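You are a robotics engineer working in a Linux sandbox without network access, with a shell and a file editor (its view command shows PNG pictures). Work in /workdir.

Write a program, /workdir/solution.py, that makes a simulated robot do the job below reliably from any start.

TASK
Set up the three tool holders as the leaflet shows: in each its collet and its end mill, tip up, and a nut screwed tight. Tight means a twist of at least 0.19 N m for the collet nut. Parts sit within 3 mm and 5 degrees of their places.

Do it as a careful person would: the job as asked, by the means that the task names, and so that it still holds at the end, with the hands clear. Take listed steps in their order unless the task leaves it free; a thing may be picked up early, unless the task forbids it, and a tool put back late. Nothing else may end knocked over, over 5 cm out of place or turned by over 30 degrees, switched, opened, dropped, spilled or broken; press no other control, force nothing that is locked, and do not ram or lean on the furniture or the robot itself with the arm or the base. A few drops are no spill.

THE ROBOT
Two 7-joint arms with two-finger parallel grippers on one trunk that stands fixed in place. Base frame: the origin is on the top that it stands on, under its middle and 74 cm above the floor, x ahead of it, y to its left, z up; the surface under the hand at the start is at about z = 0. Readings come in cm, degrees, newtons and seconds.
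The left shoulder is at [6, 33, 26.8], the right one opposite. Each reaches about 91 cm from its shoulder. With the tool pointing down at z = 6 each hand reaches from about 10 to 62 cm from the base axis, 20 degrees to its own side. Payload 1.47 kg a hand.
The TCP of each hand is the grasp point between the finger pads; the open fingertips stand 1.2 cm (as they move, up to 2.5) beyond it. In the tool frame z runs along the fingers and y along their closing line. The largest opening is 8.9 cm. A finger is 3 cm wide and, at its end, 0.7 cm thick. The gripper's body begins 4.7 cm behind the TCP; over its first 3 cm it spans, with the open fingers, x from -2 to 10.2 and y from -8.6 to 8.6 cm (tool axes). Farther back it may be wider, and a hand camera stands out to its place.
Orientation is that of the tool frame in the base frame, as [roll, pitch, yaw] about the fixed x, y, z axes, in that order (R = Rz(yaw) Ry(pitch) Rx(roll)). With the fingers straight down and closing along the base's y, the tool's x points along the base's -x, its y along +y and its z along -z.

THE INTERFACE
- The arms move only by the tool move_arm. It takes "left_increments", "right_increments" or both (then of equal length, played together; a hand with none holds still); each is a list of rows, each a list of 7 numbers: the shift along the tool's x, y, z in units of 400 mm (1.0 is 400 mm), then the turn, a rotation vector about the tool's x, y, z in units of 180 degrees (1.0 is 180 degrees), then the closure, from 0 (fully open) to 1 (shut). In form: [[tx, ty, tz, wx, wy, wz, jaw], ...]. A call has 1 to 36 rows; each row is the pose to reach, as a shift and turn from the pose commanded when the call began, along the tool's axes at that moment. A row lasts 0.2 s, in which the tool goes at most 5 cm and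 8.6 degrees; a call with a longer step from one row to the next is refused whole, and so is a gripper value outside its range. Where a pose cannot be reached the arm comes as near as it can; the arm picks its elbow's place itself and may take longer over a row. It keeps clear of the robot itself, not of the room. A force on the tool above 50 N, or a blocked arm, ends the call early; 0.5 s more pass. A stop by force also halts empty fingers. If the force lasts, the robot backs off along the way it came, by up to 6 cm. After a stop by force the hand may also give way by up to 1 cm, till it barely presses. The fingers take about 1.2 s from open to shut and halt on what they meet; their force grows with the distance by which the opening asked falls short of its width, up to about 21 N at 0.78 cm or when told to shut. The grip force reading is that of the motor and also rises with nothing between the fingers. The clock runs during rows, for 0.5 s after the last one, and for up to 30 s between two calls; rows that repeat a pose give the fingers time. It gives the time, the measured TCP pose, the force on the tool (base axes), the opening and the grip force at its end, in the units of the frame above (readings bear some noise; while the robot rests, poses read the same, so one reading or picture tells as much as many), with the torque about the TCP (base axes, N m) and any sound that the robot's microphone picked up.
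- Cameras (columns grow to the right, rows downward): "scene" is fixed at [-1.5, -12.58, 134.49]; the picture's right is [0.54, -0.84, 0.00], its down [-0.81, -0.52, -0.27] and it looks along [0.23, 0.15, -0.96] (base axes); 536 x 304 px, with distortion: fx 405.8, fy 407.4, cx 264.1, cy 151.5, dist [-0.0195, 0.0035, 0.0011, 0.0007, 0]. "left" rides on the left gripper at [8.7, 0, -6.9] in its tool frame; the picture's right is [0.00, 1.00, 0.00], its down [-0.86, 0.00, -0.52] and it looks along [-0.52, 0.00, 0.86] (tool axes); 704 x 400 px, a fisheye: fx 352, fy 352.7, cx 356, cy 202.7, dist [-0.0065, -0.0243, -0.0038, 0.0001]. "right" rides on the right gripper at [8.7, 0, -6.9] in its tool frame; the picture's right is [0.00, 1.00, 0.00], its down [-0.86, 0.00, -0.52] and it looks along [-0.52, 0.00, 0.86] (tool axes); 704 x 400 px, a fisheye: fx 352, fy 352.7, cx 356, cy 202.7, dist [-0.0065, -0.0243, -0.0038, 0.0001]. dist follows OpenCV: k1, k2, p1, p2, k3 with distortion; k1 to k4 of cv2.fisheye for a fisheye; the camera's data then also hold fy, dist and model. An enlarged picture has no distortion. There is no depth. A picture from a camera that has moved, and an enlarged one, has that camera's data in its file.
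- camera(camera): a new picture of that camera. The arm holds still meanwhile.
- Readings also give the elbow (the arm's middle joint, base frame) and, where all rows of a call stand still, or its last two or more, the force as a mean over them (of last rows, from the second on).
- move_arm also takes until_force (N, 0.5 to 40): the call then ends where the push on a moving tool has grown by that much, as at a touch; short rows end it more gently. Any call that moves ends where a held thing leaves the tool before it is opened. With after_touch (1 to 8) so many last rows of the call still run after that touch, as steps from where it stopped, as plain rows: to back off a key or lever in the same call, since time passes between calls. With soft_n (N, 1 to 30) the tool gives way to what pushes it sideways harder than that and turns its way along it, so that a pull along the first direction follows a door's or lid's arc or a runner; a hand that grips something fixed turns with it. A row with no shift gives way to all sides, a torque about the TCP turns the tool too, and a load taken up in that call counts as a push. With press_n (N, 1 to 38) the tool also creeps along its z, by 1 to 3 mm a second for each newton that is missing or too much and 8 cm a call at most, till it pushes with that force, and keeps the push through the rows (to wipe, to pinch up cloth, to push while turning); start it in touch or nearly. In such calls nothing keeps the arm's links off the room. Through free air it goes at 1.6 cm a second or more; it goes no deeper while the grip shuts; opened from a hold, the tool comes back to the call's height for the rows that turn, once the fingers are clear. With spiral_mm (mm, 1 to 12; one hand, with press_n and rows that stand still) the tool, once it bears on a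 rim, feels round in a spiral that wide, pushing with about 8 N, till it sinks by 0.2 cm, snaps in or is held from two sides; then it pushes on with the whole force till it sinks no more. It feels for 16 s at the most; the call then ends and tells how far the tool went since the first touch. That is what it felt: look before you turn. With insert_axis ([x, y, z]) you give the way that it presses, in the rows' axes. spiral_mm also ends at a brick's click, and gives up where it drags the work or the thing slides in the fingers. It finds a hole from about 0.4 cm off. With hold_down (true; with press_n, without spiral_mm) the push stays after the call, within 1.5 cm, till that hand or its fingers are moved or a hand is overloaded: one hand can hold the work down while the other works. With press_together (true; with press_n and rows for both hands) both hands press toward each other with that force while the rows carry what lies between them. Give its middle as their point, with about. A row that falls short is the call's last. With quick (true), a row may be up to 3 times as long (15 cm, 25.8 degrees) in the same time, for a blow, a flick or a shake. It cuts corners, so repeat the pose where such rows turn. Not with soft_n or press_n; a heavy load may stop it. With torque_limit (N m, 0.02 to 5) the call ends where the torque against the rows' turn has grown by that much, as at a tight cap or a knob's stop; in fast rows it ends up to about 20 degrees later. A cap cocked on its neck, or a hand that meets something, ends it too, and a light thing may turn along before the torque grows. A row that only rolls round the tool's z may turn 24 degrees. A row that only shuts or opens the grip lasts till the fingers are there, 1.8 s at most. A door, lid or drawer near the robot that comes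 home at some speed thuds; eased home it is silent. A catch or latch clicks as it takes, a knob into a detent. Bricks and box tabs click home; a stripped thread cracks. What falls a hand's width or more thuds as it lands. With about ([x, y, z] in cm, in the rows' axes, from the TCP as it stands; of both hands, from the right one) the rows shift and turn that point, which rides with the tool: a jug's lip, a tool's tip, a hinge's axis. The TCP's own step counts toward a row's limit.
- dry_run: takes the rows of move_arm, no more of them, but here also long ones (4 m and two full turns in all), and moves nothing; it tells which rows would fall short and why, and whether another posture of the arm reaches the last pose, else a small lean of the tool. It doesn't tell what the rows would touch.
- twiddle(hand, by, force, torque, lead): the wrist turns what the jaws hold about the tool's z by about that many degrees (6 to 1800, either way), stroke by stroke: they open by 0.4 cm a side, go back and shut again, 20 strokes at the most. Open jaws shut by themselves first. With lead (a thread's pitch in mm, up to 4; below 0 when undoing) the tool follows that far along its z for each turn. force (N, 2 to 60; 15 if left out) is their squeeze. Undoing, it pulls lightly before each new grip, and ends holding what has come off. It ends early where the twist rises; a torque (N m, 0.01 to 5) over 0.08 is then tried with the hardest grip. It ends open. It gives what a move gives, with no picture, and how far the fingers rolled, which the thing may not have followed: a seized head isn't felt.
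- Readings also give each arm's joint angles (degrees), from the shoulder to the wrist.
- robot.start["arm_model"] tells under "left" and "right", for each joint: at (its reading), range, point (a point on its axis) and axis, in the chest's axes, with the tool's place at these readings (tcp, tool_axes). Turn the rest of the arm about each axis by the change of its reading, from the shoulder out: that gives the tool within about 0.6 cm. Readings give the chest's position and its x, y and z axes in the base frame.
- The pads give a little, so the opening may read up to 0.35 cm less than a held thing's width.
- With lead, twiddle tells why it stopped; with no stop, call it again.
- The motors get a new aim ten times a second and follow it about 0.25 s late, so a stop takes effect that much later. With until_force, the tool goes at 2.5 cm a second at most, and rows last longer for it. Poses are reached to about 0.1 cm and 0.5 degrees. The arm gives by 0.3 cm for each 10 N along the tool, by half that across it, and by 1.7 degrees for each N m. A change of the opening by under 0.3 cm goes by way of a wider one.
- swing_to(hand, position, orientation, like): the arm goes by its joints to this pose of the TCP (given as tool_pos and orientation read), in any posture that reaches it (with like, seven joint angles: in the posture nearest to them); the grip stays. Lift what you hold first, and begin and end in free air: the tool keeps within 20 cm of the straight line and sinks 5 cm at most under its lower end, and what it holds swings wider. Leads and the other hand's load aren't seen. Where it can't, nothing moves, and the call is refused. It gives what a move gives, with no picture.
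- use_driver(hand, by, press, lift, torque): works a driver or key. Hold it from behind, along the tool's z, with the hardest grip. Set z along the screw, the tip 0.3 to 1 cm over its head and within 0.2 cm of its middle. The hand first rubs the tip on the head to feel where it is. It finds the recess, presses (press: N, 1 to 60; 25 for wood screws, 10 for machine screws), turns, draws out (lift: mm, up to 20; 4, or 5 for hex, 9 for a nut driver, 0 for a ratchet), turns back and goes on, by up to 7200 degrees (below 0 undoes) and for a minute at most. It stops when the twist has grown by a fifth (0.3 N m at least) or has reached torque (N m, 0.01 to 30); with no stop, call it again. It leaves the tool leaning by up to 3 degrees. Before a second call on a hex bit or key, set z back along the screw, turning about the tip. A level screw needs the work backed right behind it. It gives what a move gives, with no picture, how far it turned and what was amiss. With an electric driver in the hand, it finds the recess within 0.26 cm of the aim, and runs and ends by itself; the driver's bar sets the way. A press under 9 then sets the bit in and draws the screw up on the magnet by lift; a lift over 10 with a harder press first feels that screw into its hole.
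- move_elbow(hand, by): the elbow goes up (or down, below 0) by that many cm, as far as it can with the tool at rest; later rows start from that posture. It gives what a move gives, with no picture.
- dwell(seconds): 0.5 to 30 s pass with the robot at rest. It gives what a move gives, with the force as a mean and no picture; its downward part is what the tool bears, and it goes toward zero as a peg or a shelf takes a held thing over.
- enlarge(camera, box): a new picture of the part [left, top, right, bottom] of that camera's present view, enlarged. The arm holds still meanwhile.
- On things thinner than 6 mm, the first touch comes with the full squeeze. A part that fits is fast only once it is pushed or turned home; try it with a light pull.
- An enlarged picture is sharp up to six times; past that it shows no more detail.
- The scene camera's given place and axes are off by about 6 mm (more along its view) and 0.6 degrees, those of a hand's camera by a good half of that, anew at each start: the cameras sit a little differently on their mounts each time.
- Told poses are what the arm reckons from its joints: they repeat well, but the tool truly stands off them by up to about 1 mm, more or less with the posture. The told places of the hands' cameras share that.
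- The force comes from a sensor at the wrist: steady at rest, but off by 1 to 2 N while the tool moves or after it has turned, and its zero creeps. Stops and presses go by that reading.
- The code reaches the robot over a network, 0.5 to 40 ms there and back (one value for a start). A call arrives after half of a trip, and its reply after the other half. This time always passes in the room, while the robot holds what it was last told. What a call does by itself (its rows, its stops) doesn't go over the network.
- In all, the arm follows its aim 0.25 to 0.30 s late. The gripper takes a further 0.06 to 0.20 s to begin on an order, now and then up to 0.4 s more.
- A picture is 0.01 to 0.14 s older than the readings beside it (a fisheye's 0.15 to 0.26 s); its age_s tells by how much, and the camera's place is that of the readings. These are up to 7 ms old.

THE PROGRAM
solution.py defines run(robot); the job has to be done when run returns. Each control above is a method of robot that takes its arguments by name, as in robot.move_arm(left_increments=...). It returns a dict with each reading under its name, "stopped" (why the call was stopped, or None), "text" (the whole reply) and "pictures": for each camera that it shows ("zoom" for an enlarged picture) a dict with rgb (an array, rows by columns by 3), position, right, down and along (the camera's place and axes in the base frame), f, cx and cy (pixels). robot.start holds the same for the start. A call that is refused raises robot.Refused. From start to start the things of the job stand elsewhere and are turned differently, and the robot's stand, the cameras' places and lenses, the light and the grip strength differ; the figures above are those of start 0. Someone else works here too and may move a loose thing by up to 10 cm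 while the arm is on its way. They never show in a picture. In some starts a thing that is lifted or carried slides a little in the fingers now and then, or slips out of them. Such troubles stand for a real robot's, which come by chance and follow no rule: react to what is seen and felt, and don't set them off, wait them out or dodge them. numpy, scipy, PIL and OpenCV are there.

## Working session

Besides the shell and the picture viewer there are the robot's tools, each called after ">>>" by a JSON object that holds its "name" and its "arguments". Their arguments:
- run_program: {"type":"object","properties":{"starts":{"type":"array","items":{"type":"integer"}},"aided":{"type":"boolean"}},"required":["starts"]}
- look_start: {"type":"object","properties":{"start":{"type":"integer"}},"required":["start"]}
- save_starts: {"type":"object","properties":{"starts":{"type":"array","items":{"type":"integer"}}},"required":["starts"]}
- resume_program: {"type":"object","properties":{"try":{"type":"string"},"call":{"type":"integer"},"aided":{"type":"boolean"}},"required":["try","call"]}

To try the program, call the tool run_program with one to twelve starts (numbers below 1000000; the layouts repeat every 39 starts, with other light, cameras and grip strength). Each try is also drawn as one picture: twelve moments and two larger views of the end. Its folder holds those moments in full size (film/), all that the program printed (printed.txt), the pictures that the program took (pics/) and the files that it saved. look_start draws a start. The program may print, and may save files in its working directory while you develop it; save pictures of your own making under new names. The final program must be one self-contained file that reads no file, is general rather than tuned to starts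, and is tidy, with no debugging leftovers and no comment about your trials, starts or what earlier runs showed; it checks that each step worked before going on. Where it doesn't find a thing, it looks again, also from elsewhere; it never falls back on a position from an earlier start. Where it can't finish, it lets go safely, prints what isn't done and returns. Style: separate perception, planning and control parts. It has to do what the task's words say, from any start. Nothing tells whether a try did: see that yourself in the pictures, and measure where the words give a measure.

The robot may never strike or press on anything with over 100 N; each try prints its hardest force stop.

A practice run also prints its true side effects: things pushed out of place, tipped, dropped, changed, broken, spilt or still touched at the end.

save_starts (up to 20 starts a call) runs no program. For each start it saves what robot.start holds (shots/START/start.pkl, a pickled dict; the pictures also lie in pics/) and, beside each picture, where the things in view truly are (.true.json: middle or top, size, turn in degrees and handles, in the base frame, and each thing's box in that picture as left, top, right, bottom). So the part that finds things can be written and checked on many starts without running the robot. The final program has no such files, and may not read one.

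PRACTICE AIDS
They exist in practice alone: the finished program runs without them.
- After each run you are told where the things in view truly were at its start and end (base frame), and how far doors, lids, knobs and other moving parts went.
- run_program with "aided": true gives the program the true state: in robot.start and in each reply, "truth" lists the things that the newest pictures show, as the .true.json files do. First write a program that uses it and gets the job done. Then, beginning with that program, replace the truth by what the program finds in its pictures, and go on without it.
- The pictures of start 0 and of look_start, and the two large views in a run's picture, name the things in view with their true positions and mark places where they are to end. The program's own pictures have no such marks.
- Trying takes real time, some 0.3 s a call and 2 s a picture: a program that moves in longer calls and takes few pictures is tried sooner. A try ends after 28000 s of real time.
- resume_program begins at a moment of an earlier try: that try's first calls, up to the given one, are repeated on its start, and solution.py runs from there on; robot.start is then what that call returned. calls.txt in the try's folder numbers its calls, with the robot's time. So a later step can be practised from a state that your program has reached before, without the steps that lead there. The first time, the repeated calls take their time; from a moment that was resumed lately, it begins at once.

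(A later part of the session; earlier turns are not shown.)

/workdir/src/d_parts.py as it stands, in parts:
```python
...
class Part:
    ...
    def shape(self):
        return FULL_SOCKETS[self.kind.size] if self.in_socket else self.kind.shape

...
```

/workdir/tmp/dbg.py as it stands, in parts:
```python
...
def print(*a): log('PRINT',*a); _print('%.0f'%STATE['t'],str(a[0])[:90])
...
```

>>> {"name": "run_program", "arguments": {"starts": [212,213,214,215,216,217,218,219,220,221,222,223]}}

```text
start 212: the program ran to its end; ended at 838 s after 382 calls; force stops 0; side effects: none; picture: runs/028_start212/film.png
truly, at the start (base frame, cm): setting block middle [32.9, 1.6, 6.7], turned -92.0 degrees; small collet middle [46.7, 19.7, 2.1], turned -173.0 degrees; small end mill middle [26.9, -21.5, 4.6], turned -90.0 degrees; medium collet middle [38.7, 22.3, 2.9], turned 38.0 degrees; medium end mill middle [33.9, -24.5, 5.0], turned -90.0 degrees; large collet middle [49.1, 1.8, 2.1], turned -88.0 degrees; large end mill middle [40.9, -27.5, 5.4], turned -90.0 degrees; collet nut middle [33.9, 37.0, 1.1], turned 43.0 degrees; collet nut middle [17.9, 5.7, 1.1], turned 113.0 degrees; collet nut middle [24.1, 37.2, 1.1], turned 59.0 degrees; blue t-shirt middle [61.9, -39.3, 4.4], its own corners (two of the hem, then the upper outer ends) [[61.8, -27.0, 0.2], [62.6, -41.2, 0.1], [52.3, -29.1, 0.1], [67.6, -32.1, 0.1]], the middle of its top edge [58.5, -52.9, 0.5], 13% lying open; leaflet middle [64.2, -3.3, 13.3], turned -87.0 degrees; collet board middle [33.5, 25.5, 0.9], turned -90.0 degrees; end mill board middle [33.5, -24.5, 1.7], turned -90.0 degrees
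truly, at the end (base frame, cm): setting block middle [32.9, 1.6, 6.7], turned -92.0 degrees; small collet middle [29.5, 10.3, 12.4], turned 151.0 degrees; small end mill middle [29.5, 10.3, 14.1], turned -54.0 degrees; medium collet middle [38.4, 1.5, 12.4], turned 38.0 degrees; medium end mill middle [38.4, 1.5, 14.5], turned -57.0 degrees; large collet middle [29.0, -6.8, 12.4], turned -100.0 degrees; large end mill middle [29.0, -6.7, 14.9], turned -54.0 degrees; collet nut middle [38.4, 1.5, 13.3], turned -77.0 degrees; collet nut middle [29.5, 10.2, 13.3], turned 97.0 degrees; collet nut middle [29.0, -6.8, 13.3], turned -17.0 degrees; collet board middle [33.5, 25.5, 0.9], turned -90.0 degrees; end mill board middle [33.5, -24.5, 1.7], turned -90.0 degrees; grey t-shirt middle [61.4, 40.2, 5.4], its own corners (two of the hem, then the upper outer ends) [[58.5, 31.4, 0.2], [60.3, 36.2, 0.1], [67.5, 29.9, 1.7], [65.7, 33.0, 0.5]], the middle of its top edge [61.9, 43.2, 9.8], 10% lying open; blue t-shirt middle [61.9, -39.3, 4.4], its own corners (two of the hem, then the upper outer ends) [[61.8, -27.0, 0.2], [62.6, -41.2, 0.1], [52.3, -29.1, 0.1], [67.6, -32.1, 0.1]], the middle of its top edge [58.5, -52.9, 0.5], 13% lying open
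All three holders are set up and tight.

start 213: the program ran to its end; ended at 846 s after 388 calls; force stops 0; side effects: none; picture: runs/028_start213/film.png
truly, at the start (base frame, cm): setting block middle [28.1, 2.7, 6.7], turned 93.0 degrees; small collet middle [15.9, 30.4, 2.1], turned 104.0 degrees; small end mill middle [21.9, -16.5, 4.6], turned -90.0 degrees; medium collet middle [12.5, 8.9, 2.1], turned -117.0 degrees; medium end mill middle [28.9, -19.5, 5.0], turned -90.0 degrees; large collet middle [43.3, 6.4, 2.1], turned -130.0 degrees; large end mill middle [35.9, -22.5, 5.4], turned -90.0 degrees; collet nut middle [18.8, 41.4, 1.6], turned -61.0 degrees; collet nut middle [36.9, 42.3, 1.1], turned -56.0 degrees; collet nut middle [15.6, 23.4, 1.6], turned -87.0 degrees; blue t-shirt middle [56.9, -34.3, 4.4], its own corners (two of the hem, then the upper outer ends) [[56.8, -22.0, 0.2], [57.6, -36.2, 0.1], [47.3, -24.2, 0.1], [62.6, -27.2, 0.1]], the middle of its top edge [53.5, -48.0, 0.5], 13% lying open; leaflet middle [58.1, 12.9, 13.3], turned -90.0 degrees; glass disc middle [54.5, -45.2, 72.2], turned -90.0 degrees; collet board middle [28.5, 31.0, 0.9], turned -90.0 degrees; glass board middle [49.5, -53.0, 71.0], turned -90.0 degrees; axle nut middle [42.5, -44.0, 72.5], turned -90.0 degrees
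truly, at the end (base frame, cm): setting block middle [28.1, 2.7, 6.7], turned 93.0 degrees; small collet middle [32.2, -5.6, 12.4], turned 130.0 degrees; medium collet middle [22.6, 2.5, 12.4], turned -177.0 degrees; medium end mill middle [22.6, 2.4, 14.5], turned -54.0 degrees; large collet middle [31.4, 11.4, 12.4], turned -136.0 degrees; large end mill middle [31.4, 11.4, 14.9], turned -52.0 degrees; collet nut middle [22.6, 2.4, 13.3], turned 175.0 degrees; collet nut middle [32.2, -5.6, 13.3], turned 153.0 degrees; collet nut middle [31.4, 11.4, 13.3], turned -71.0 degrees; collet board middle [28.5, 31.0, 0.9], turned -90.0 degrees; grey t-shirt middle [56.4, 45.2, 5.4], its own corners (two of the hem, then the upper outer ends) [[53.5, 36.4, 0.2], [55.3, 41.2, 0.1], [62.6, 34.9, 1.7], [60.7, 37.9, 0.5]], the middle of its top edge [56.9, 48.1, 9.8], 10% lying open; end mill board middle [28.5, -19.5, 1.7], turned -90.0 degrees; blue t-shirt middle [56.9, -34.3, 4.4], its own corners (two of the hem, then the upper outer ends) [[56.8, -22.0, 0.2], [57.6, -36.2, 0.1], [47.3, -24.2, 0.1], [62.6, -27.2, 0.1]], the middle of its top edge [53.5, -48.0, 0.5], 13% lying open; hub cap middle [42.0, -51.0, 71.7], turned -90.0 degrees
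All three holders are set up and tight.

start 214: the program ran to its end; ended at 1105 s after 520 calls; force stops 0; side effects: none; picture: runs/028_start214/film.png
truly, at the start (base frame, cm): setting block middle [35.3, -5.1, 6.7], turned -165.0 degrees; small collet middle [26.1, 19.8, 2.9], turned -54.0 degrees; small end mill middle [29.6, -26.2, 4.6], turned -100.0 degrees; medium collet middle [38.1, 8.1, 1.5], turned 7.0 degrees; medium end mill middle [36.0, -30.4, 5.0], turned -100.0 degrees; large collet middle [47.0, 22.8, 2.1], turned 25.0 degrees; large end mill middle [42.3, -34.7, 5.4], turned -100.0 degrees; collet nut middle [26.3, 29.5, 1.8], turned 143.0 degrees; collet nut middle [18.0, 27.8, 1.1], turned -98.0 degrees; collet nut middle [41.3, 31.3, 1.5], turned 80.0 degrees; leaflet middle [64.6, -7.0, 13.3], turned -92.0 degrees; end mill board middle [35.6, -30.4, 1.7], turned -100.0 degrees; blue t-shirt middle [61.9, -44.3, 4.4], its own corners (two of the hem, then the upper outer ends) [[61.8, -32.0, 0.2], [62.6, -46.2, 0.1], [52.3, -34.1, 0.1], [67.6, -37.1, 0.1]], the middle of its top edge [58.5, -57.9, 0.5], 13% lying open; collet board middle [33.5, 20.5, 0.9], turned -90.0 degrees
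truly, at the end (base frame, cm): setting block middle [35.3, -5.1, 6.7], turned -165.0 degrees; small collet middle [42.6, 0.6, 12.4], turned -85.0 degrees; small end mill middle [42.6, 0.6, 14.1], turned -66.0 degrees; large collet middle [26.2, -3.8, 12.4], turned -43.0 degrees; large end mill middle [26.2, -3.8, 14.9], turned -35.0 degrees; collet nut middle [36.7, -10.5, 13.3], turned 81.0 degrees; collet nut middle [26.2, -3.8, 13.3], turned -66.0 degrees; collet nut middle [42.6, 0.6, 13.3], turned -49.0 degrees; end mill board middle [35.5, -30.4, 1.7], turned -100.0 degrees; collet board middle [33.5, 20.5, 0.9], turned -90.0 degrees; grey t-shirt middle [61.4, 35.2, 5.4], its own corners (two of the hem, then the upper outer ends) [[58.5, 26.4, 0.2], [60.3, 31.2, 0.1], [67.5, 24.9, 1.7], [65.7, 28.0, 0.5]], the middle of its top edge [61.9, 38.2, 9.8], 10% lying open; blue t-shirt middle [61.9, -44.3, 4.4], its own corners (two of the hem, then the upper outer ends) [[61.8, -32.0, 0.2], [62.6, -46.2, 0.1], [52.3, -34.1, 0.1], [67.6, -37.1, 0.1]], the middle of its top edge [58.5, -57.9, 0.5], 13% lying open
small collet: it has slipped out of the fingers
medium collet: it is not seen where it was
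medium collet: it has slipped out of the fingers
large collet: it has slipped out of the fingers
All three holders are set up and tight.

start 215: the program ran to its end; ended at 891 s after 408 calls; force stops 0; side effects: none; picture: runs/028_start215/film.png
truly, at the start (base frame, cm): setting block middle [33.2, 4.7, 6.7], turned -82.0 degrees; small collet middle [44.1, 41.3, 2.1], turned -5.0 degrees; small end mill middle [26.9, -16.5, 4.6], turned -90.0 degrees; medium collet middle [17.6, 0.5, 2.1], turned -135.0 degrees; medium end mill middle [33.9, -19.5, 5.0], turned -90.0 degrees; large collet middle [34.6, 42.5, 1.5], turned -180.0 degrees; large end mill middle [40.9, -22.5, 5.4], turned -90.0 degrees; collet nut middle [37.1, 27.5, 2.0], turned 163.0 degrees; collet nut middle [18.5, 34.7, 1.1], turned -94.0 degrees; collet nut middle [27.0, 42.6, 1.1], turned 118.0 degrees; end mill board middle [33.5, -19.5, 1.7], turned -90.0 degrees; window housing middle [54.5, -10.5, 73.6], turned -90.0 degrees; collet board middle [33.5, 30.5, 0.9], turned -90.0 degrees; leaflet middle [67.2, 1.9, 13.3], turned -90.0 degrees
truly, at the end (base frame, cm): setting block middle [33.2, 4.7, 6.7], turned -82.0 degrees; small collet middle [28.5, 12.6, 12.4], turned -55.0 degrees; medium collet middle [38.7, 5.4, 12.4], turned 29.0 degrees; medium end mill middle [38.7, 5.4, 14.5], turned -69.0 degrees; large collet middle [30.7, -4.2, 12.4], turned -94.0 degrees; large end mill middle [30.7, -4.2, 14.9], turned -57.0 degrees; collet nut middle [28.5, 12.6, 13.3], turned 110.0 degrees; collet nut middle [30.8, -4.2, 13.3], turned -87.0 degrees; collet nut middle [38.7, 5.4, 13.3], turned -9.0 degrees; collet board middle [33.5, 30.5, 0.9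], turned -90.0 degrees; end mill board middle [33.5, -19.5, 1.7], turned -90.0 degrees; grey t-shirt middle [61.4, 45.2, 5.4], its own corners (two of the hem, then the upper outer ends) [[58.5, 36.4, 0.2], [60.3, 41.2, 0.1], [67.5, 34.9, 1.6], [65.7, 37.9, 0.5]], the middle of its top edge [61.8, 48.1, 9.8], 10% lying open; blue t-shirt middle [61.9, -34.3, 4.4], its own corners (two of the hem, then the upper outer ends) [[61.8, -22.0, 0.2], [62.6, -36.2, 0.1], [52.3, -24.2, 0.1], [67.6, -27.2, 0.1]], the middle of its top edge [58.5, -48.0, 0.5], 13% lying open
small collet: the fingers stand at 0.0 cm
All three holders are set up and tight.

start 216: the program ran to its end; ended at 977 s after 470 calls; force stops 0; side effects: none; picture: runs/028_start216/film.png
truly, at the start (base frame, cm): setting block middle [22.1, -10.3, 6.7], turned 21.0 degrees; small collet middle [48.3, 0.2, 2.1], turned 121.0 degrees; small end mill middle [28.2, -31.1, 4.6], turned -93.0 degrees; medium collet middle [44.3, -12.3, 2.1], turned -136.0 degrees; medium end mill middle [35.1, -34.4, 5.0], turned -93.0 degrees; large collet middle [47.4, 26.0, 2.1], turned -19.0 degrees; large end mill middle [42.0, -37.7, 5.4], turned -93.0 degrees; collet nut middle [27.2, 13.0, 2.0], turned 86.0 degrees; collet nut middle [19.1, 25.8, 1.1], turned 69.0 degrees; collet nut middle [35.9, 29.6, 1.1], turned 13.0 degrees; leaflet middle [65.4, -12.2, 13.3], turned -87.0 degrees; end mill board middle [34.7, -34.4, 1.7], turned -93.0 degrees; collet board middle [33.0, 15.6, 0.9], turned -92.0 degrees; blue t-shirt middle [61.9, -49.3, 4.4], its own corners (two of the hem, then the upper outer ends) [[61.8, -37.0, 0.2], [62.6, -51.2, 0.1], [52.3, -39.2, 0.1], [67.6, -42.2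, 0.1]], the middle of its top edge [58.5, -63.0, 0.5], 13% lying open
truly, at the end (base frame, cm): setting block middle [22.1, -10.3, 6.7], turned 21.0 degrees; small collet middle [15.5, -16.8, 12.4], turned 175.0 degrees; small end mill middle [15.5, -16.7, 14.1], turned -49.0 degrees; medium end mill middle [20.2, -5.1, 14.5], turned -20.0 degrees; large collet middle [31.4, -10.7, 12.4], turned -45.0 degrees; large end mill middle [31.4, -10.7, 14.9], turned -45.0 degrees; collet nut middle [15.5, -16.7, 13.3], turned 99.0 degrees; collet nut middle [31.4, -10.7, 13.3], turned 109.0 degrees; collet nut middle [20.2, -5.1, 13.3], turned 9.0 degrees; end mill board middle [34.7, -34.4, 1.7], turned -93.0 degrees; collet board middle [33.0, 15.6, 0.9], turned -92.0 degrees; blue t-shirt middle [61.9, -49.3, 4.4], its own corners (two of the hem, then the upper outer ends) [[61.8, -37.0, 0.2], [62.6, -51.2, 0.1], [52.3, -39.2, 0.1], [67.6, -42.2, 0.1]], the middle of its top edge [58.5, -63.0, 0.5], 13% lying open; grey t-shirt middle [61.3, 30.2, 5.3], its own corners (two of the hem, then the upper outer ends) [[58.5, 21.4, 0.2], [60.3, 26.2, 0.1], [67.6, 19.9, 1.7], [65.7, 22.9, 0.5]], the middle of its top edge [61.5, 32.9, 9.7], 10% lying open
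large collet: it is not seen where it was
large collet: it has slipped out of the fingers
large collet: it has slipped out of the fingers
All three holders are set up and tight.

start 217: the program ran to its end; ended at 977 s after 435 calls; force stops 0; side effects: none; picture: runs/028_start217/film.png
truly, at the start (base frame, cm): setting block middle [33.0, 4.1, 6.7], turned -78.0 degrees; small collet middle [12.0, 20.4, 2.1], turned 89.0 degrees; small end mill middle [21.9, -16.5, 4.6], turned -90.0 degrees; medium collet middle [43.4, 24.5, 2.1], turned -34.0 degrees; medium end mill middle [28.9, -19.5, 5.0], turned -90.0 degrees; large collet middle [34.7, 23.2, 2.9], turned -105.0 degrees; large end mill middle [35.9, -22.5, 5.4], turned -90.0 degrees; collet nut middle [16.7, 39.9, 1.6], turned -67.0 degrees; collet nut middle [30.7, 42.7, 1.1], turned 138.0 degrees; collet nut middle [15.9, 29.8, 1.6], turned -80.0 degrees; leaflet middle [60.9, 4.7, 13.3], turned -93.0 degrees; end mill board middle [28.5, -19.5, 1.7], turned -90.0 degrees; collet board middle [28.5, 30.5, 0.9], turned -90.0 degrees; blue t-shirt middle [56.9, -34.3, 4.4], its own corners (two of the hem, then the upper outer ends) [[56.8, -22.0, 0.2], [57.6, -36.2, 0.1], [47.3, -24.2, 0.1], [62.6, -27.2, 0.1]], the middle of its top edge [53.5, -48.0, 0.5], 13% lying open; grey t-shirt middle [56.4, 45.2, 5.4], its own corners (two of the hem, then the upper outer ends) [[53.5, 36.4, 0.2], [55.3, 41.2, 0.1], [62.6, 34.9, 1.7], [60.7, 37.9, 0.5]], the middle of its top edge [56.9, 48.1, 9.8], 10% lying open
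truly, at the end (base frame, cm): setting block middle [33.0, 4.1, 6.7], turned -78.0 degrees; small collet middle [27.6, 11.7, 12.4], turned 125.0 degrees; medium collet middle [38.4, 5.3, 12.4], turned -73.0 degrees; medium end mill middle [38.4, 5.3, 14.5], turned -74.0 degrees; large collet middle [31.1, -5.0, 12.4], turned 141.0 degrees; large end mill middle [31.1, -5.0, 14.9], turned -59.0 degrees; collet nut middle [38.4, 5.3, 13.3], turned -74.0 degrees; collet nut middle [27.6, 11.7, 13.3], turned 19.0 degrees; collet nut middle [31.1, -4.9, 13.3], turned -27.0 degrees; collet board middle [28.5, 30.5, 0.9], turned -90.0 degrees; grey t-shirt middle [56.4, 45.2, 5.4], its own corners (two of the hem, then the upper outer ends) [[53.5, 36.4, 0.2], [55.3, 41.2, 0.1], [62.5, 34.9, 1.6], [60.7, 37.9, 0.5]], the middle of its top edge [56.9, 48.1, 9.8], 10% lying open; end mill board middle [28.5, -19.5, 1.7], turned -90.0 degrees; blue t-shirt middle [56.9, -34.3, 4.4], its own corners (two of the hem, then the upper outer ends) [[56.8, -22.0, 0.2], [57.6, -36.2, 0.1], [47.3, -24.2, 0.1], [62.6, -27.2, 0.1]], the middle of its top edge [53.5, -48.0, 0.5], 13% lying open
nut: it does not get down to the bench: stopped in row 7 (left hand): the force on the tool changed by as much as was asked; the commanded pose now lies on the row's line, as far along as the tool got
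All three holders are set up and tight.

start 218: the program ran to its end; ended at 856 s after 388 calls; force stops 0; side effects: none; picture: runs/028_start218/film.png
truly, at the start (base frame, cm): setting block middle [33.8, 0.1, 6.7], turned -85.0 degrees; small collet middle [17.0, -4.5, 2.1], turned -171.0 degrees; small end mill middle [27.4, -21.2, 4.6], turned -95.0 degrees; medium collet middle [20.1, 27.1, 2.1], turned 4.0 degrees; medium end mill middle [34.1, -24.9, 5.0], turned -95.0 degrees; large collet middle [29.0, 23.3, 2.9], turned 0.0 degrees; large end mill middle [40.8, -28.5, 5.4], turned -95.0 degrees; collet nut middle [30.3, 36.2, 1.5], turned -123.0 degrees; collet nut middle [38.7, 37.9, 1.1], turned -93.0 degrees; collet nut middle [20.3, 33.7, 1.5], turned -118.0 degrees; end mill board middle [33.7, -24.8, 1.7], turned -95.0 degrees; leaflet middle [61.8, -0.6, 13.3], turned -100.0 degrees; collet board middle [33.5, 25.5, 0.9], turned -90.0 degrees; blue t-shirt middle [61.9, -39.3, 4.4], its own corners (two of the hem, then the upper outer ends) [[61.8, -27.0, 0.2], [62.6, -41.2, 0.1], [52.3, -29.1, 0.1], [67.6, -32.1, 0.1]], the middle of its top edge [58.5, -52.9, 0.5], 13% lying open
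truly, at the end (base frame, cm): setting block middle [33.8, 0.1, 6.7], turned -85.0 degrees; small collet middle [29.4, 8.2, 12.4], turned 76.0 degrees; small end mill middle [29.5, 8.2, 14.1], turned -70.0 degrees; medium collet middle [39.3, 0.6, 12.4], turned 66.0 degrees; medium end mill middle [39.3, 0.6, 14.5], turned -60.0 degrees; large collet middle [30.9, -8.7, 12.4], turned -103.0 degrees; large end mill middle [30.9, -8.7, 14.9], turned -63.0 degrees; collet nut middle [39.3, 0.6, 13.3], turned 108.0 degrees; collet nut middle [29.4, 8.2, 13.3], turned 148.0 degrees; collet nut middle [30.9, -8.7, 13.3], turned -112.0 degrees; collet board middle [33.5, 25.5, 0.9], turned -90.0 degrees; end mill board middle [33.7, -24.8, 1.7], turned -95.0 degrees; grey t-shirt middle [61.4, 40.2, 5.4], its own corners (two of the hem, then the upper outer ends) [[58.5, 31.4, 0.2], [60.3, 36.2, 0.1], [67.5, 29.9, 1.7], [65.7, 33.0, 0.5]], the middle of its top edge [61.9, 43.2, 9.8], 10% lying open; blue t-shirt middle [61.9, -39.3, 4.4], its own corners (two of the hem, then the upper outer ends) [[61.8, -27.0, 0.2], [62.6, -41.2, 0.1], [52.3, -29.1, 0.1], [67.6, -32.1, 0.1]], the middle of its top edge [58.5, -52.9, 0.5], 13% lying open
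All three holders are set up and tight.

start 219: the program ran to its end; ended at 1008 s after 464 calls; force stops 0; side effects: none; picture: runs/028_start219/film.png
truly, at the start (base frame, cm): setting block middle [33.1, 8.2, 6.7], turned -176.0 degrees; small collet middle [41.7, 44.5, 2.1], turned -112.0 degrees; small end mill middle [26.9, -16.5, 4.6], turned -90.0 degrees; medium collet middle [18.6, 38.9, 2.1], turned -91.0 degrees; medium end mill middle [33.9, -19.5, 5.0], turned -90.0 degrees; large collet middle [33.6, -6.4, 2.1], turned 179.0 degrees; large end mill middle [40.9, -22.5, 5.4], turned -90.0 degrees; collet nut middle [17.0, 33.1, 1.1], turned -11.0 degrees; collet nut middle [24.1, 43.2, 1.1], turned 88.0 degrees; collet nut middle [50.0, 30.5, 1.1], turned -73.0 degrees; end mill board middle [33.5, -19.5, 1.7], turned -90.0 degrees; blue t-shirt middle [61.9, -34.3, 4.4], its own corners (two of the hem, then the upper outer ends) [[61.8, -22.0, 0.2], [62.6, -36.2, 0.1], [52.3, -24.1, 0.1], [67.6, -27.1, 0.1]], the middle of its top edge [58.5, -47.9, 0.5], 13% lying open; collet board middle [33.5, 30.5, 0.9], turned -90.0 degrees; leaflet middle [65.1, 4.8, 13.3], turned -90.0 degrees
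truly, at the end (base frame, cm): setting block middle [33.1, 8.2, 6.7], turned -176.0 degrees; small collet middle [41.2, 12.4, 12.4], turned -158.0 degrees; medium collet middle [33.4, 2.7, 12.4], turned 86.0 degrees; medium end mill middle [33.5, 2.7, 14.5], turned -71.0 degrees; large collet middle [24.3, 11.2, 12.4], turned -32.0 degrees; large end mill middle [24.3, 11.2, 14.9], turned -35.0 degrees; collet nut middle [24.3, 11.2, 13.3], turned -20.0 degrees; collet nut middle [33.4, 2.7, 13.3], turned -46.0 degrees; collet nut middle [41.3, 12.4, 13.3], turned -107.0 degrees; collet board middle [33.5, 30.5, 0.9], turned -90.0 degrees; end mill board middle [33.5, -19.5, 1.7], turned -90.0 degrees; grey t-shirt middle [61.4, 45.2, 5.4], its own corners (two of the hem, then the upper outer ends) [[58.5, 36.4, 0.2], [60.3, 41.2, 0.1], [67.5, 34.9, 1.6], [65.7, 38.0, 0.5]], the middle of its top edge [61.8, 48.1, 9.8], 10% lying open; blue t-shirt middle [61.9, -34.3, 4.4], its own corners (two of the hem, then the upper outer ends) [[61.8, -22.0, 0.2], [62.6, -36.2, 0.1], [52.3, -24.1, 0.1], [67.6, -27.1, 0.1]], the middle of its top edge [58.5, -47.9, 0.5], 13% lying open
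medium collet: it has slipped out of the fingers
medium collet: the hand does not get down to it: stopped in row 8 (left hand): the force on the tool changed by as much as was asked; the commanded pose now lies on the row's line, as far along as the tool got
nut: the fingers stand at 0.0 cm
All three holders are set up and tight.

start 220: the program ran to its end; ended at 1100 s after 519 calls; force stops 0; side effects: none; picture: runs/028_start220/film.png
truly, at the start (base frame, cm): setting block middle [32.6, -4.5, 6.7], turned -86.0 degrees; small collet middle [38.9, 13.3, 2.9], turned -16.0 degrees; small end mill middle [27.6, -26.4, 4.6], turned -87.0 degrees; medium collet middle [17.0, 10.8, 2.1], turned -12.0 degrees; medium end mill middle [34.8, -29.0, 5.0], turned -87.0 degrees; large collet middle [25.8, 28.6, 2.9], turned 90.0 degrees; large end mill middle [42.0, -31.6, 5.4], turned -87.0 degrees; collet nut middle [48.1, 17.8, 1.1], turned -89.0 degrees; collet nut middle [35.1, 33.6, 1.1], turned -96.0 degrees; collet nut middle [27.2, 14.8, 2.0], turned -171.0 degrees; end mill board middle [34.4, -29.0, 1.7], turned -87.0 degrees; leaflet middle [64.9, 0.5, 13.3], turned -87.0 degrees; blue t-shirt middle [61.9, -44.3, 4.4], its own corners (two of the hem, then the upper outer ends) [[61.8, -32.0, 0.2], [62.6, -46.2, 0.1], [52.3, -34.1, 0.1], [67.6, -37.1, 0.1]], the middle of its top edge [58.5, -57.9, 0.5], 13% lying open; collet board middle [33.5, 20.5, 0.9], turned -90.0 degrees
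truly, at the end (base frame, cm): setting block middle [32.6, -4.5, 6.7], turned -86.0 degrees; small collet middle [28.4, 3.7, 12.4], turned 36.0 degrees; small end mill middle [28.4, 3.7, 14.1], turned -45.0 degrees; medium collet middle [38.1, -4.1, 12.4], turned 1.0 degrees; medium end mill middle [38.1, -4.1, 14.5], turned 144.0 degrees; large collet middle [29.5, -13.2, 12.4], turned 86.0 degrees; large end mill middle [29.4, -13.2, 14.9], turned -44.0 degrees; collet nut middle [28.4, 3.7, 13.3], turned -130.0 degrees; collet nut middle [38.1, -4.2, 13.3], turned 137.0 degrees; collet nut middle [29.5, -13.2, 13.3], turned -178.0 degrees; end mill board middle [34.4, -29.0, 1.7], turned -87.0 degrees; collet board middle [33.5, 20.5, 0.9], turned -90.0 degrees; grey t-shirt middle [61.4, 35.2, 5.4], its own corners (two of the hem, then the upper outer ends) [[58.5, 26.4, 0.2], [60.3, 31.2, 0.1], [67.5, 24.9, 1.7], [65.7, 28.0, 0.5]], the middle of its top edge [61.9, 38.2, 9.8], 10% lying open; blue t-shirt middle [61.9, -44.3, 4.4], its own corners (two of the hem, then the upper outer ends) [[61.8, -32.0, 0.2], [62.6, -46.2, 0.1], [52.3, -34.1, 0.1], [67.6, -37.1, 0.1]], the middle of its top edge [58.5, -57.9, 0.5], 13% lying open
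medium end mill: it does not get to the holder: stopped in row 8 (right hand): the force on the tool changed by as much as was asked; the commanded pose now lies on the row's line, as far along as the tool got
medium end mill: it does not get down to the bench: stopped in row 19 (right hand): the force on the tool changed by as much as was asked; the commanded pose now lies on the row's line, as far along as the tool got
All three holders are set up and tight.

start 221: the program ran to its end; ended at 855 s after 402 calls; force stops 0; side effects: none; picture: runs/028_start221/film.png
truly, at the start (base frame, cm): setting block middle [26.9, 0.3, 6.7], turned -13.0 degrees; small collet middle [12.5, 22.8, 2.1], turned -57.0 degrees; small end mill middle [21.9, -21.5, 4.6], turned -90.0 degrees; medium collet middle [32.8, 22.0, 2.9], turned -18.0 degrees; medium end mill middle [28.9, -24.5, 5.0], turned -90.0 degrees; large collet middle [17.9, 19.5, 2.9], turned 117.0 degrees; large end mill middle [35.9, -27.5, 5.4], turned -90.0 degrees; collet nut middle [18.7, 35.5, 1.6], turned 160.0 degrees; collet nut middle [41.7, 32.3, 1.5], turned 140.0 degrees; collet nut middle [42.4, 23.4, 1.1], turned -14.0 degrees; blue t-shirt middle [56.9, -39.3, 4.4], its own corners (two of the hem, then the upper outer ends) [[56.8, -27.0, 0.2], [57.6, -41.2, 0.1], [47.3, -29.1, 0.1], [62.6, -32.1, 0.1]], the middle of its top edge [53.5, -52.9, 0.5], 13% lying open; end mill board middle [28.5, -24.5, 1.7], turned -90.0 degrees; leaflet middle [58.2, -4.8, 13.3], turned -87.0 degrees; collet board middle [28.5, 25.5, 0.9], turned -90.0 degrees
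truly, at the end (base frame, cm): setting block middle [26.9, 0.3, 6.7], turned -13.0 degrees; small collet middle [17.8, -1.3, 12.4], turned -44.0 degrees; medium collet middle [28.2, 5.7, 12.4], turned -71.0 degrees; medium end mill middle [28.2, 5.7, 14.5], turned -55.0 degrees; large collet middle [34.3, -5.2, 12.4], turned 132.0 degrees; large end mill middle [34.3, -5.2, 14.9], turned -60.0 degrees; collet nut middle [34.3, -5.2, 13.3], turned 175.0 degrees; collet nut middle [28.2, 5.7, 13.3], turned 40.0 degrees; collet nut middle [17.8, -1.3, 13.3], turned -88.0 degrees; collet board middle [28.5, 25.5, 0.9], turned -90.0 degrees; end mill board middle [28.5, -24.5, 1.7], turned -90.0 degrees; grey t-shirt middle [56.2, 40.2, 5.2], its own corners (two of the hem, then the upper outer ends) [[53.5, 31.4, 0.2], [55.3, 36.2, 0.1], [62.5, 29.9, 1.6], [60.7, 33.0, 0.5]], the middle of its top edge [56.6, 43.1, 9.7], 10% lying open; blue t-shirt middle [56.9, -39.3, 4.4], its own corners (two of the hem, then the upper outer ends) [[56.8, -27.0, 0.2], [57.6, -41.2, 0.1], [47.3, -29.1, 0.1], [62.6, -32.1, 0.1]], the middle of its top edge [53.5, -52.9, 0.5], 13% lying open
nut: it is not seen where it was
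All three holders are set up and tight.

start 222: the program ran to its end; ended at 1000 s after 422 calls; force stops 0; side effects: none; picture: runs/028_start222/film.png
truly, at the start (base frame, cm): setting block middle [20.1, -5.4, 6.7], turned -91.0 degrees; small collet middle [10.7, 24.4, 2.1], turned 143.0 degrees; small end mill middle [17.6, -26.2, 4.6], turned -89.0 degrees; medium collet middle [40.7, 20.9, 2.1], turned 79.0 degrees; medium end mill middle [24.6, -29.1, 5.0], turned -89.0 degrees; large collet middle [38.2, 2.9, 2.1], turned -21.0 degrees; large end mill middle [31.7, -31.9, 5.4], turned -89.0 degrees; collet nut middle [27.6, 32.3, 1.1], turned 179.0 degrees; collet nut middle [27.2, 20.7, 1.9], turned -118.0 degrees; collet nut middle [34.1, 33.6, 1.1], turned -85.0 degrees; blue t-shirt middle [51.9, -44.3, 4.4], its own corners (two of the hem, then the upper outer ends) [[51.8, -32.0, 0.2], [52.6, -46.2, 0.1], [42.3, -34.1, 0.1], [57.6, -37.1, 0.1]], the middle of its top edge [48.5, -58.0, 0.5], 13% lying open; leaflet middle [54.9, -8.9, 13.3], turned -86.0 degrees; end mill board middle [24.2, -29.1, 1.7], turned -89.0 degrees; glass board middle [44.5, -63.0, 71.0], turned -90.0 degrees; collet board middle [23.5, 20.5, 0.9], turned -90.0 degrees
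truly, at the end (base frame, cm): setting block middle [20.1, -5.4, 6.7], turned -91.0 degrees; small collet middle [16.6, 3.1, 12.4], turned 166.0 degrees; small end mill middle [16.6, 3.1, 14.1], turned -86.0 degrees; medium collet middle [25.7, -5.6, 12.4], turned 39.0 degrees; medium end mill middle [25.7, -5.6, 14.5], turned -62.0 degrees; large collet middle [16.3, -13.9, 12.4], turned -45.0 degrees; large end mill middle [16.3, -13.8, 14.9], turned -42.0 degrees; collet nut middle [16.3, -13.9, 13.3], turned 117.0 degrees; collet nut middle [25.7, -5.5, 13.3], turned 81.0 degrees; collet nut middle [16.7, 3.1, 13.3], turned -162.0 degrees; grey t-shirt middle [51.3, 35.2, 5.3], its own corners (two of the hem, then the upper outer ends) [[48.5, 26.4, 0.2], [50.3, 31.2, 0.1], [57.5, 24.9, 1.7], [55.7, 28.0, 0.5]], the middle of its top edge [51.6, 38.1, 9.8], 10% lying open; end mill board middle [24.2, -29.1, 1.7], turned -89.0 degrees; blue t-shirt middle [51.9, -44.3, 4.4], its own corners (two of the hem, then the upper outer ends) [[51.8, -32.0, 0.2], [52.6, -46.2, 0.1], [42.3, -34.1, 0.1], [57.6, -37.1, 0.1]], the middle of its top edge [48.5, -58.0, 0.5], 13% lying open; collet board middle [23.5, 20.5, 0.9], turned -90.0 degrees
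nut: it is not seen where it was
nut: it has slipped out of the fingers
All three holders are set up and tight.

start 223: the program ran to its end; ended at 856 s after 391 calls; force stops 0; side effects: none; picture: runs/028_start223/film.png
truly, at the start (base frame, cm): setting block middle [33.5, 0.3, 6.7], turned -92.0 degrees; small collet middle [32.2, 18.2, 2.9], turned -147.0 degrees; small end mill middle [28.6, -21.2, 4.6], turned -86.0 degrees; medium collet middle [18.4, 14.8, 2.1], turned 159.0 degrees; medium end mill middle [35.8, -23.7, 5.0], turned -86.0 degrees; large collet middle [47.9, -2.3, 2.1], turned 112.0 degrees; large end mill middle [43.0, -26.2, 5.4], turned -86.0 degrees; collet nut middle [20.4, 22.6, 1.6], turned 1.0 degrees; collet nut middle [26.4, 38.4, 1.1], turned 156.0 degrees; collet nut middle [46.7, 36.5, 1.1], turned -169.0 degrees; end mill board middle [35.4, -23.7, 1.7], turned -86.0 degrees; blue t-shirt middle [61.9, -39.3, 4.4], its own corners (two of the hem, then the upper outer ends) [[61.8, -27.0, 0.2], [62.6, -41.2, 0.1], [52.3, -29.1, 0.1], [67.6, -32.1, 0.1]], the middle of its top edge [58.5, -52.9, 0.5], 13% lying open; leaflet middle [62.1, -3.4, 13.3], turned -89.0 degrees; collet board middle [33.5, 25.5, 0.9], turned -90.0 degrees
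truly, at the end (base frame, cm): setting block middle [33.5, 0.3, 6.7], turned -92.0 degrees; small collet middle [30.2, 8.9, 12.4], turned 121.0 degrees; small end mill middle [30.2, 8.9, 14.1], turned -40.0 degrees; medium collet middle [39.1, 0.2, 12.4], turned -165.0 degrees; medium end mill middle [39.1, 0.2, 14.5], turned -53.0 degrees; large collet middle [29.6, -8.0, 12.4], turned -167.0 degrees; large end mill middle [29.6, -8.0, 14.9], turned -42.0 degrees; collet nut middle [29.6, -8.0, 13.3], turned 13.0 degrees; collet nut middle [39.1, 0.2, 13.3], turned 114.0 degrees; collet nut middle [30.2, 9.0, 13.3], turned 103.0 degrees; collet board middle [33.5, 25.5, 0.9], turned -90.0 degrees; end mill board middle [35.4, -23.7, 1.7], turned -86.0 degrees; grey t-shirt middle [61.3, 40.2, 5.3], its own corners (two of the hem, then the upper outer ends) [[58.5, 31.4, 0.2], [60.3, 36.2, 0.1], [67.5, 29.9, 1.6], [65.7, 33.0, 0.5]], the middle of its top edge [61.6, 43.0, 9.7], 10% lying open; blue t-shirt middle [61.9, -39.3, 4.4], its own corners (two of the hem, then the upper outer ends) [[61.8, -27.0, 0.2], [62.6, -41.2, 0.1], [52.3, -29.1, 0.1], [67.6, -32.1, 0.1]], the middle of its top edge [58.5, -52.9, 0.5], 13% lying open
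All three holders are set up and tight.
```

```bash
cd /workdir; cp solution.py tmp/solution_028.py; ls runs/028_start213/film; cat > tmp/ends.py <<'EOF'
# the last close view of each holder, from the program's own pictures
import sys,glob,json,cv2,numpy as np,re
rows=[]
for d in sorted(glob.glob(f'/workdir/runs/{sys.argv[1]}_*')):
    calls=[l.split() for l in open(d+'/calls.txt')]
    calls=[c for c in calls if c and c[0].isdigit()]
    zs=sorted(glob.glob(d+'/pics/*_zoom.png'),key=lambda f:int(re.findall(r'(\d+)_zoom',f)[0]))
    en=[i for i,c in enumerate(calls) if c[3].startswith('enlarge')]
    assert len(en)==len(zs),(len(en),len(zs))
    picks=[]
    for k,i in enumerate(en):
        prev=en[k-1] if k else 0
        if any(c[3].startswith('twiddle') for c in calls[prev:i]): picks.append(zs[k])
    ims=[cv2.resize(cv2.imread(f),(220,220),interpolation=cv2.INTER_AREA) for f in picks[-3:]]
    while len(ims)<3: ims.append(np.zeros((220,220,3),np.uint8))
    im=np.hstack(ims); cv2.putText(im,d.split('start')[1],(4,20),0,0.7,(0,0,255),2); rows.append(im)
while len(rows)%3: rows.append(np.zeros_like(rows[0]))
cv2.imwrite('/workdir/tmp/o.png',np.vstack([np.hstack(rows[i:i+3]) for i in range(0,len(rows),3)]))
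EOF
python tmp/ends.py 028
```

```text
00_0s.png
01_23s.png
02_68s.png
03_94s.png
04_143s.png
05_180s.png
06_251s.png
07_314s.png
08_479s.png
09_602s.png
10_799s.png
11_846s.png
```

View /workdir/tmp/o.png

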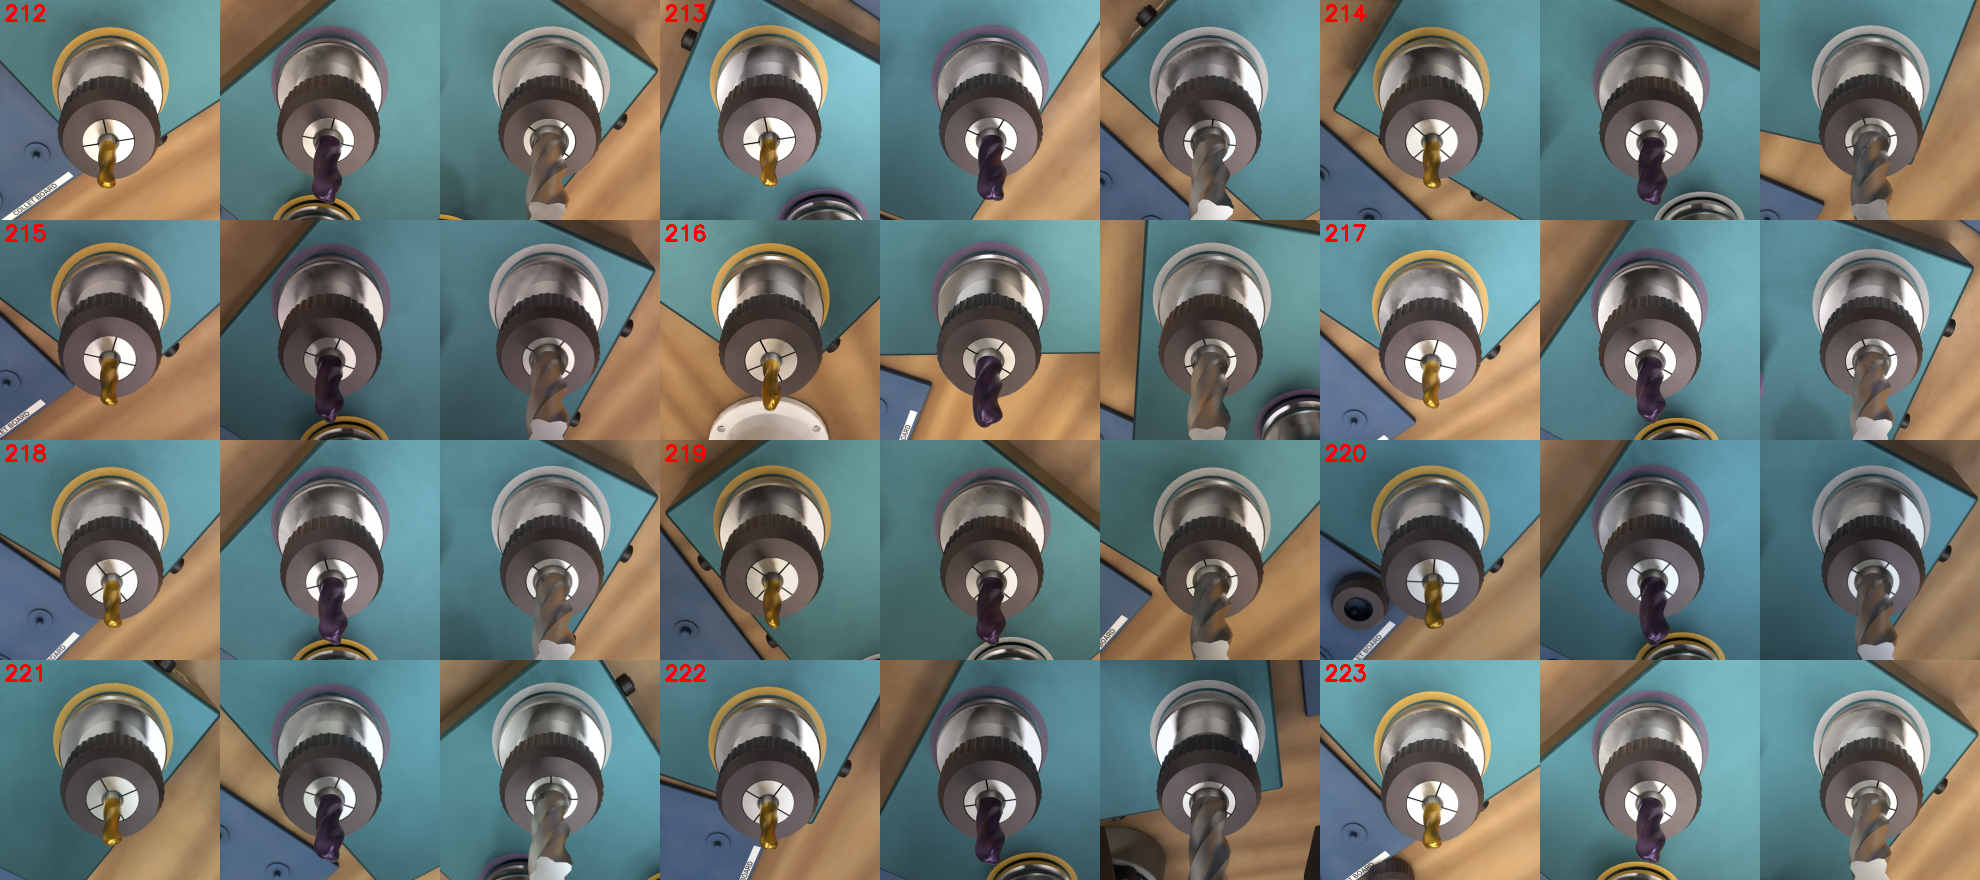

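```bash
cd /workdir; cat > tmp/pp.py <<'EOF'
# pictures of an unlogged run between two robot times
import sys,glob,cv2,numpy as np,re
d='/workdir/runs/'+sys.argv[1]; t0,t1=map(float,sys.argv[2:4])
calls=[c for c in (l.split() for l in open(d+'/calls.txt')) if c and c[0].isdigit()]
pc=[c for c in calls if c[3].startswith(('enlarge','camera'))]
fs=sorted((f for f in glob.glob(d+'/pics/*.png') if not f.split('/')[-1].startswith('000')),key=lambda f:int(f.split('/')[-1].split('_')[0]))
assert len(fs)==len(pc),(len(fs),len(pc))
ims=[]
for c,f in zip(pc,fs):
    if t0<=float(c[1])<=t1:
        im=cv2.imread(f); im=cv2.resize(im,(int(im.shape[1]*280/im.shape[0]),280),interpolation=cv2.INTER_AREA)
        cv2.putText(im,c[1]+' '+f.split('/')[-1][:3],(4,20),0,0.6,(0,0,255),2); ims.append(im)
rows=[[]]
for im in ims:
    if sum(i.shape[1] for i in rows[-1])+im.shape[1]>1970: rows.append([])
    rows[-1].append(im)
cv2.imwrite('/workdir/tmp/o.png',np.vstack([np.pad(np.hstack(r),((0,0),(0,1970-sum(i.shape[1] for i in r)),(0,0))) for r in rows]))
print(' '.join('%s:%s'%(c[1],c[3][:2]) for c in calls if t0<=float(c[1])<=t1))
EOF
python tmp/pp.py 028_start220 225 330
```

```text
226.8:mo 226.8:en 229.7:sw 231.5:mo 232.6:dw 232.6:en 232.8:ca 235.7:mo 235.7:en 236.6:mo 238.9:mo 240.3:mo 242.1:mo 244.5:mo 245.9:sw 247.1:dw 247.1:en 247.2:en 250.3:mo 251.5:mo 257.1:sw 258.3:dw 258.3:en 264.9:mo 270.2:mo 279.4:mo 280.6:mo 282.0:mo 283.1:dw 283.1:ca 283.3:en 283.6:en 286.3:sw 287.4:dw 287.4:en 292.9:sw 294.1:dw 294.1:ca 298.2:sw 299.3:dw 299.3:ca 301.0:sw 302.1:dw 302.1:ca 302.3:en 302.7:en 303.7:en 305.0:en 307.7:sw 308.8:dw 308.8:ca 308.9:en 314.9:sw 316.0:dw 316.0:ca 316.0:en
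```

View /workdir/tmp/o.png

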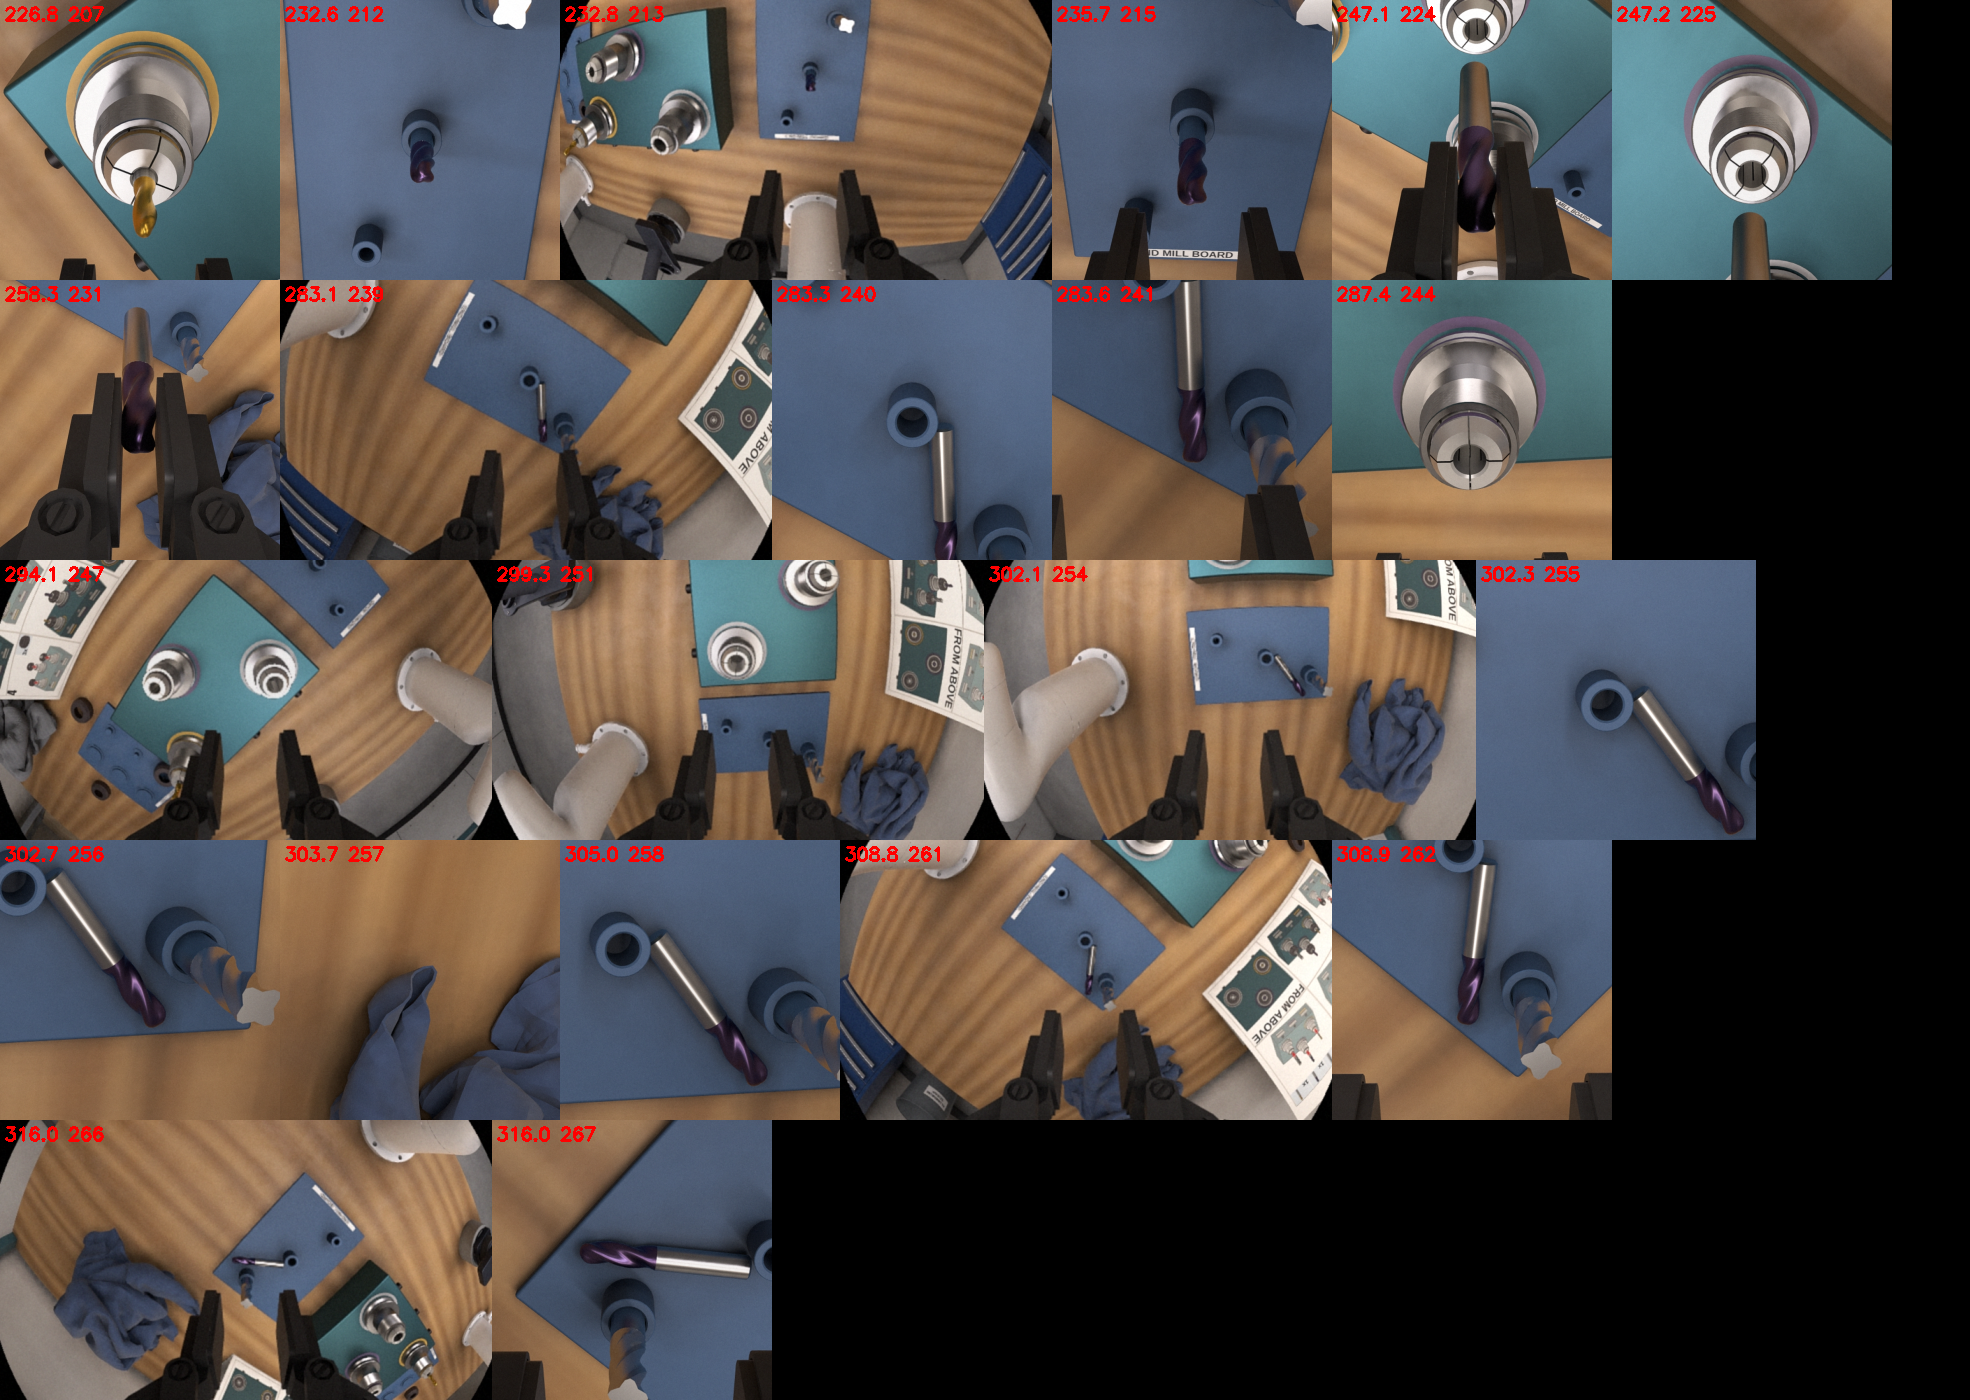

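```bash
cd /workdir; grep -n " 24[4-7]\.\| 25[0-8]\." runs/028_start220/calls.txt; cat > solution.py <<'EOF'
def run(robot):
    r = robot.camera(camera="right")
    print(r["right_tool_pos"], r["right_orientation"], r["right_gripper_width"])
    print([t for t in r["truth"] if "medium end mill" in t["name"]])
EOF
python tmp/pp.py 028_start220 28 60
```

```text
191:191 244.5 s move_arm
192:192 245.9 s swing_to
193:193 247.1 s dwell
194:194 247.1 s enlarge
195:195 247.2 s enlarge
196:196 250.3 s move_arm
197:197 251.5 s move_arm
198:198 257.1 s swing_to
199:199 258.3 s dwell
200:200 258.3 s enlarge
32.6:sw 33.8:dw 33.8:en 34.0:en 34.1:en 36.3:sw 37.4:dw 37.5:en 40.4:sw 41.5:dw 41.6:en 46.9:sw 48.0:dw 48.0:en 54.1:sw 57.5:sw 58.6:dw 58.6:en
```

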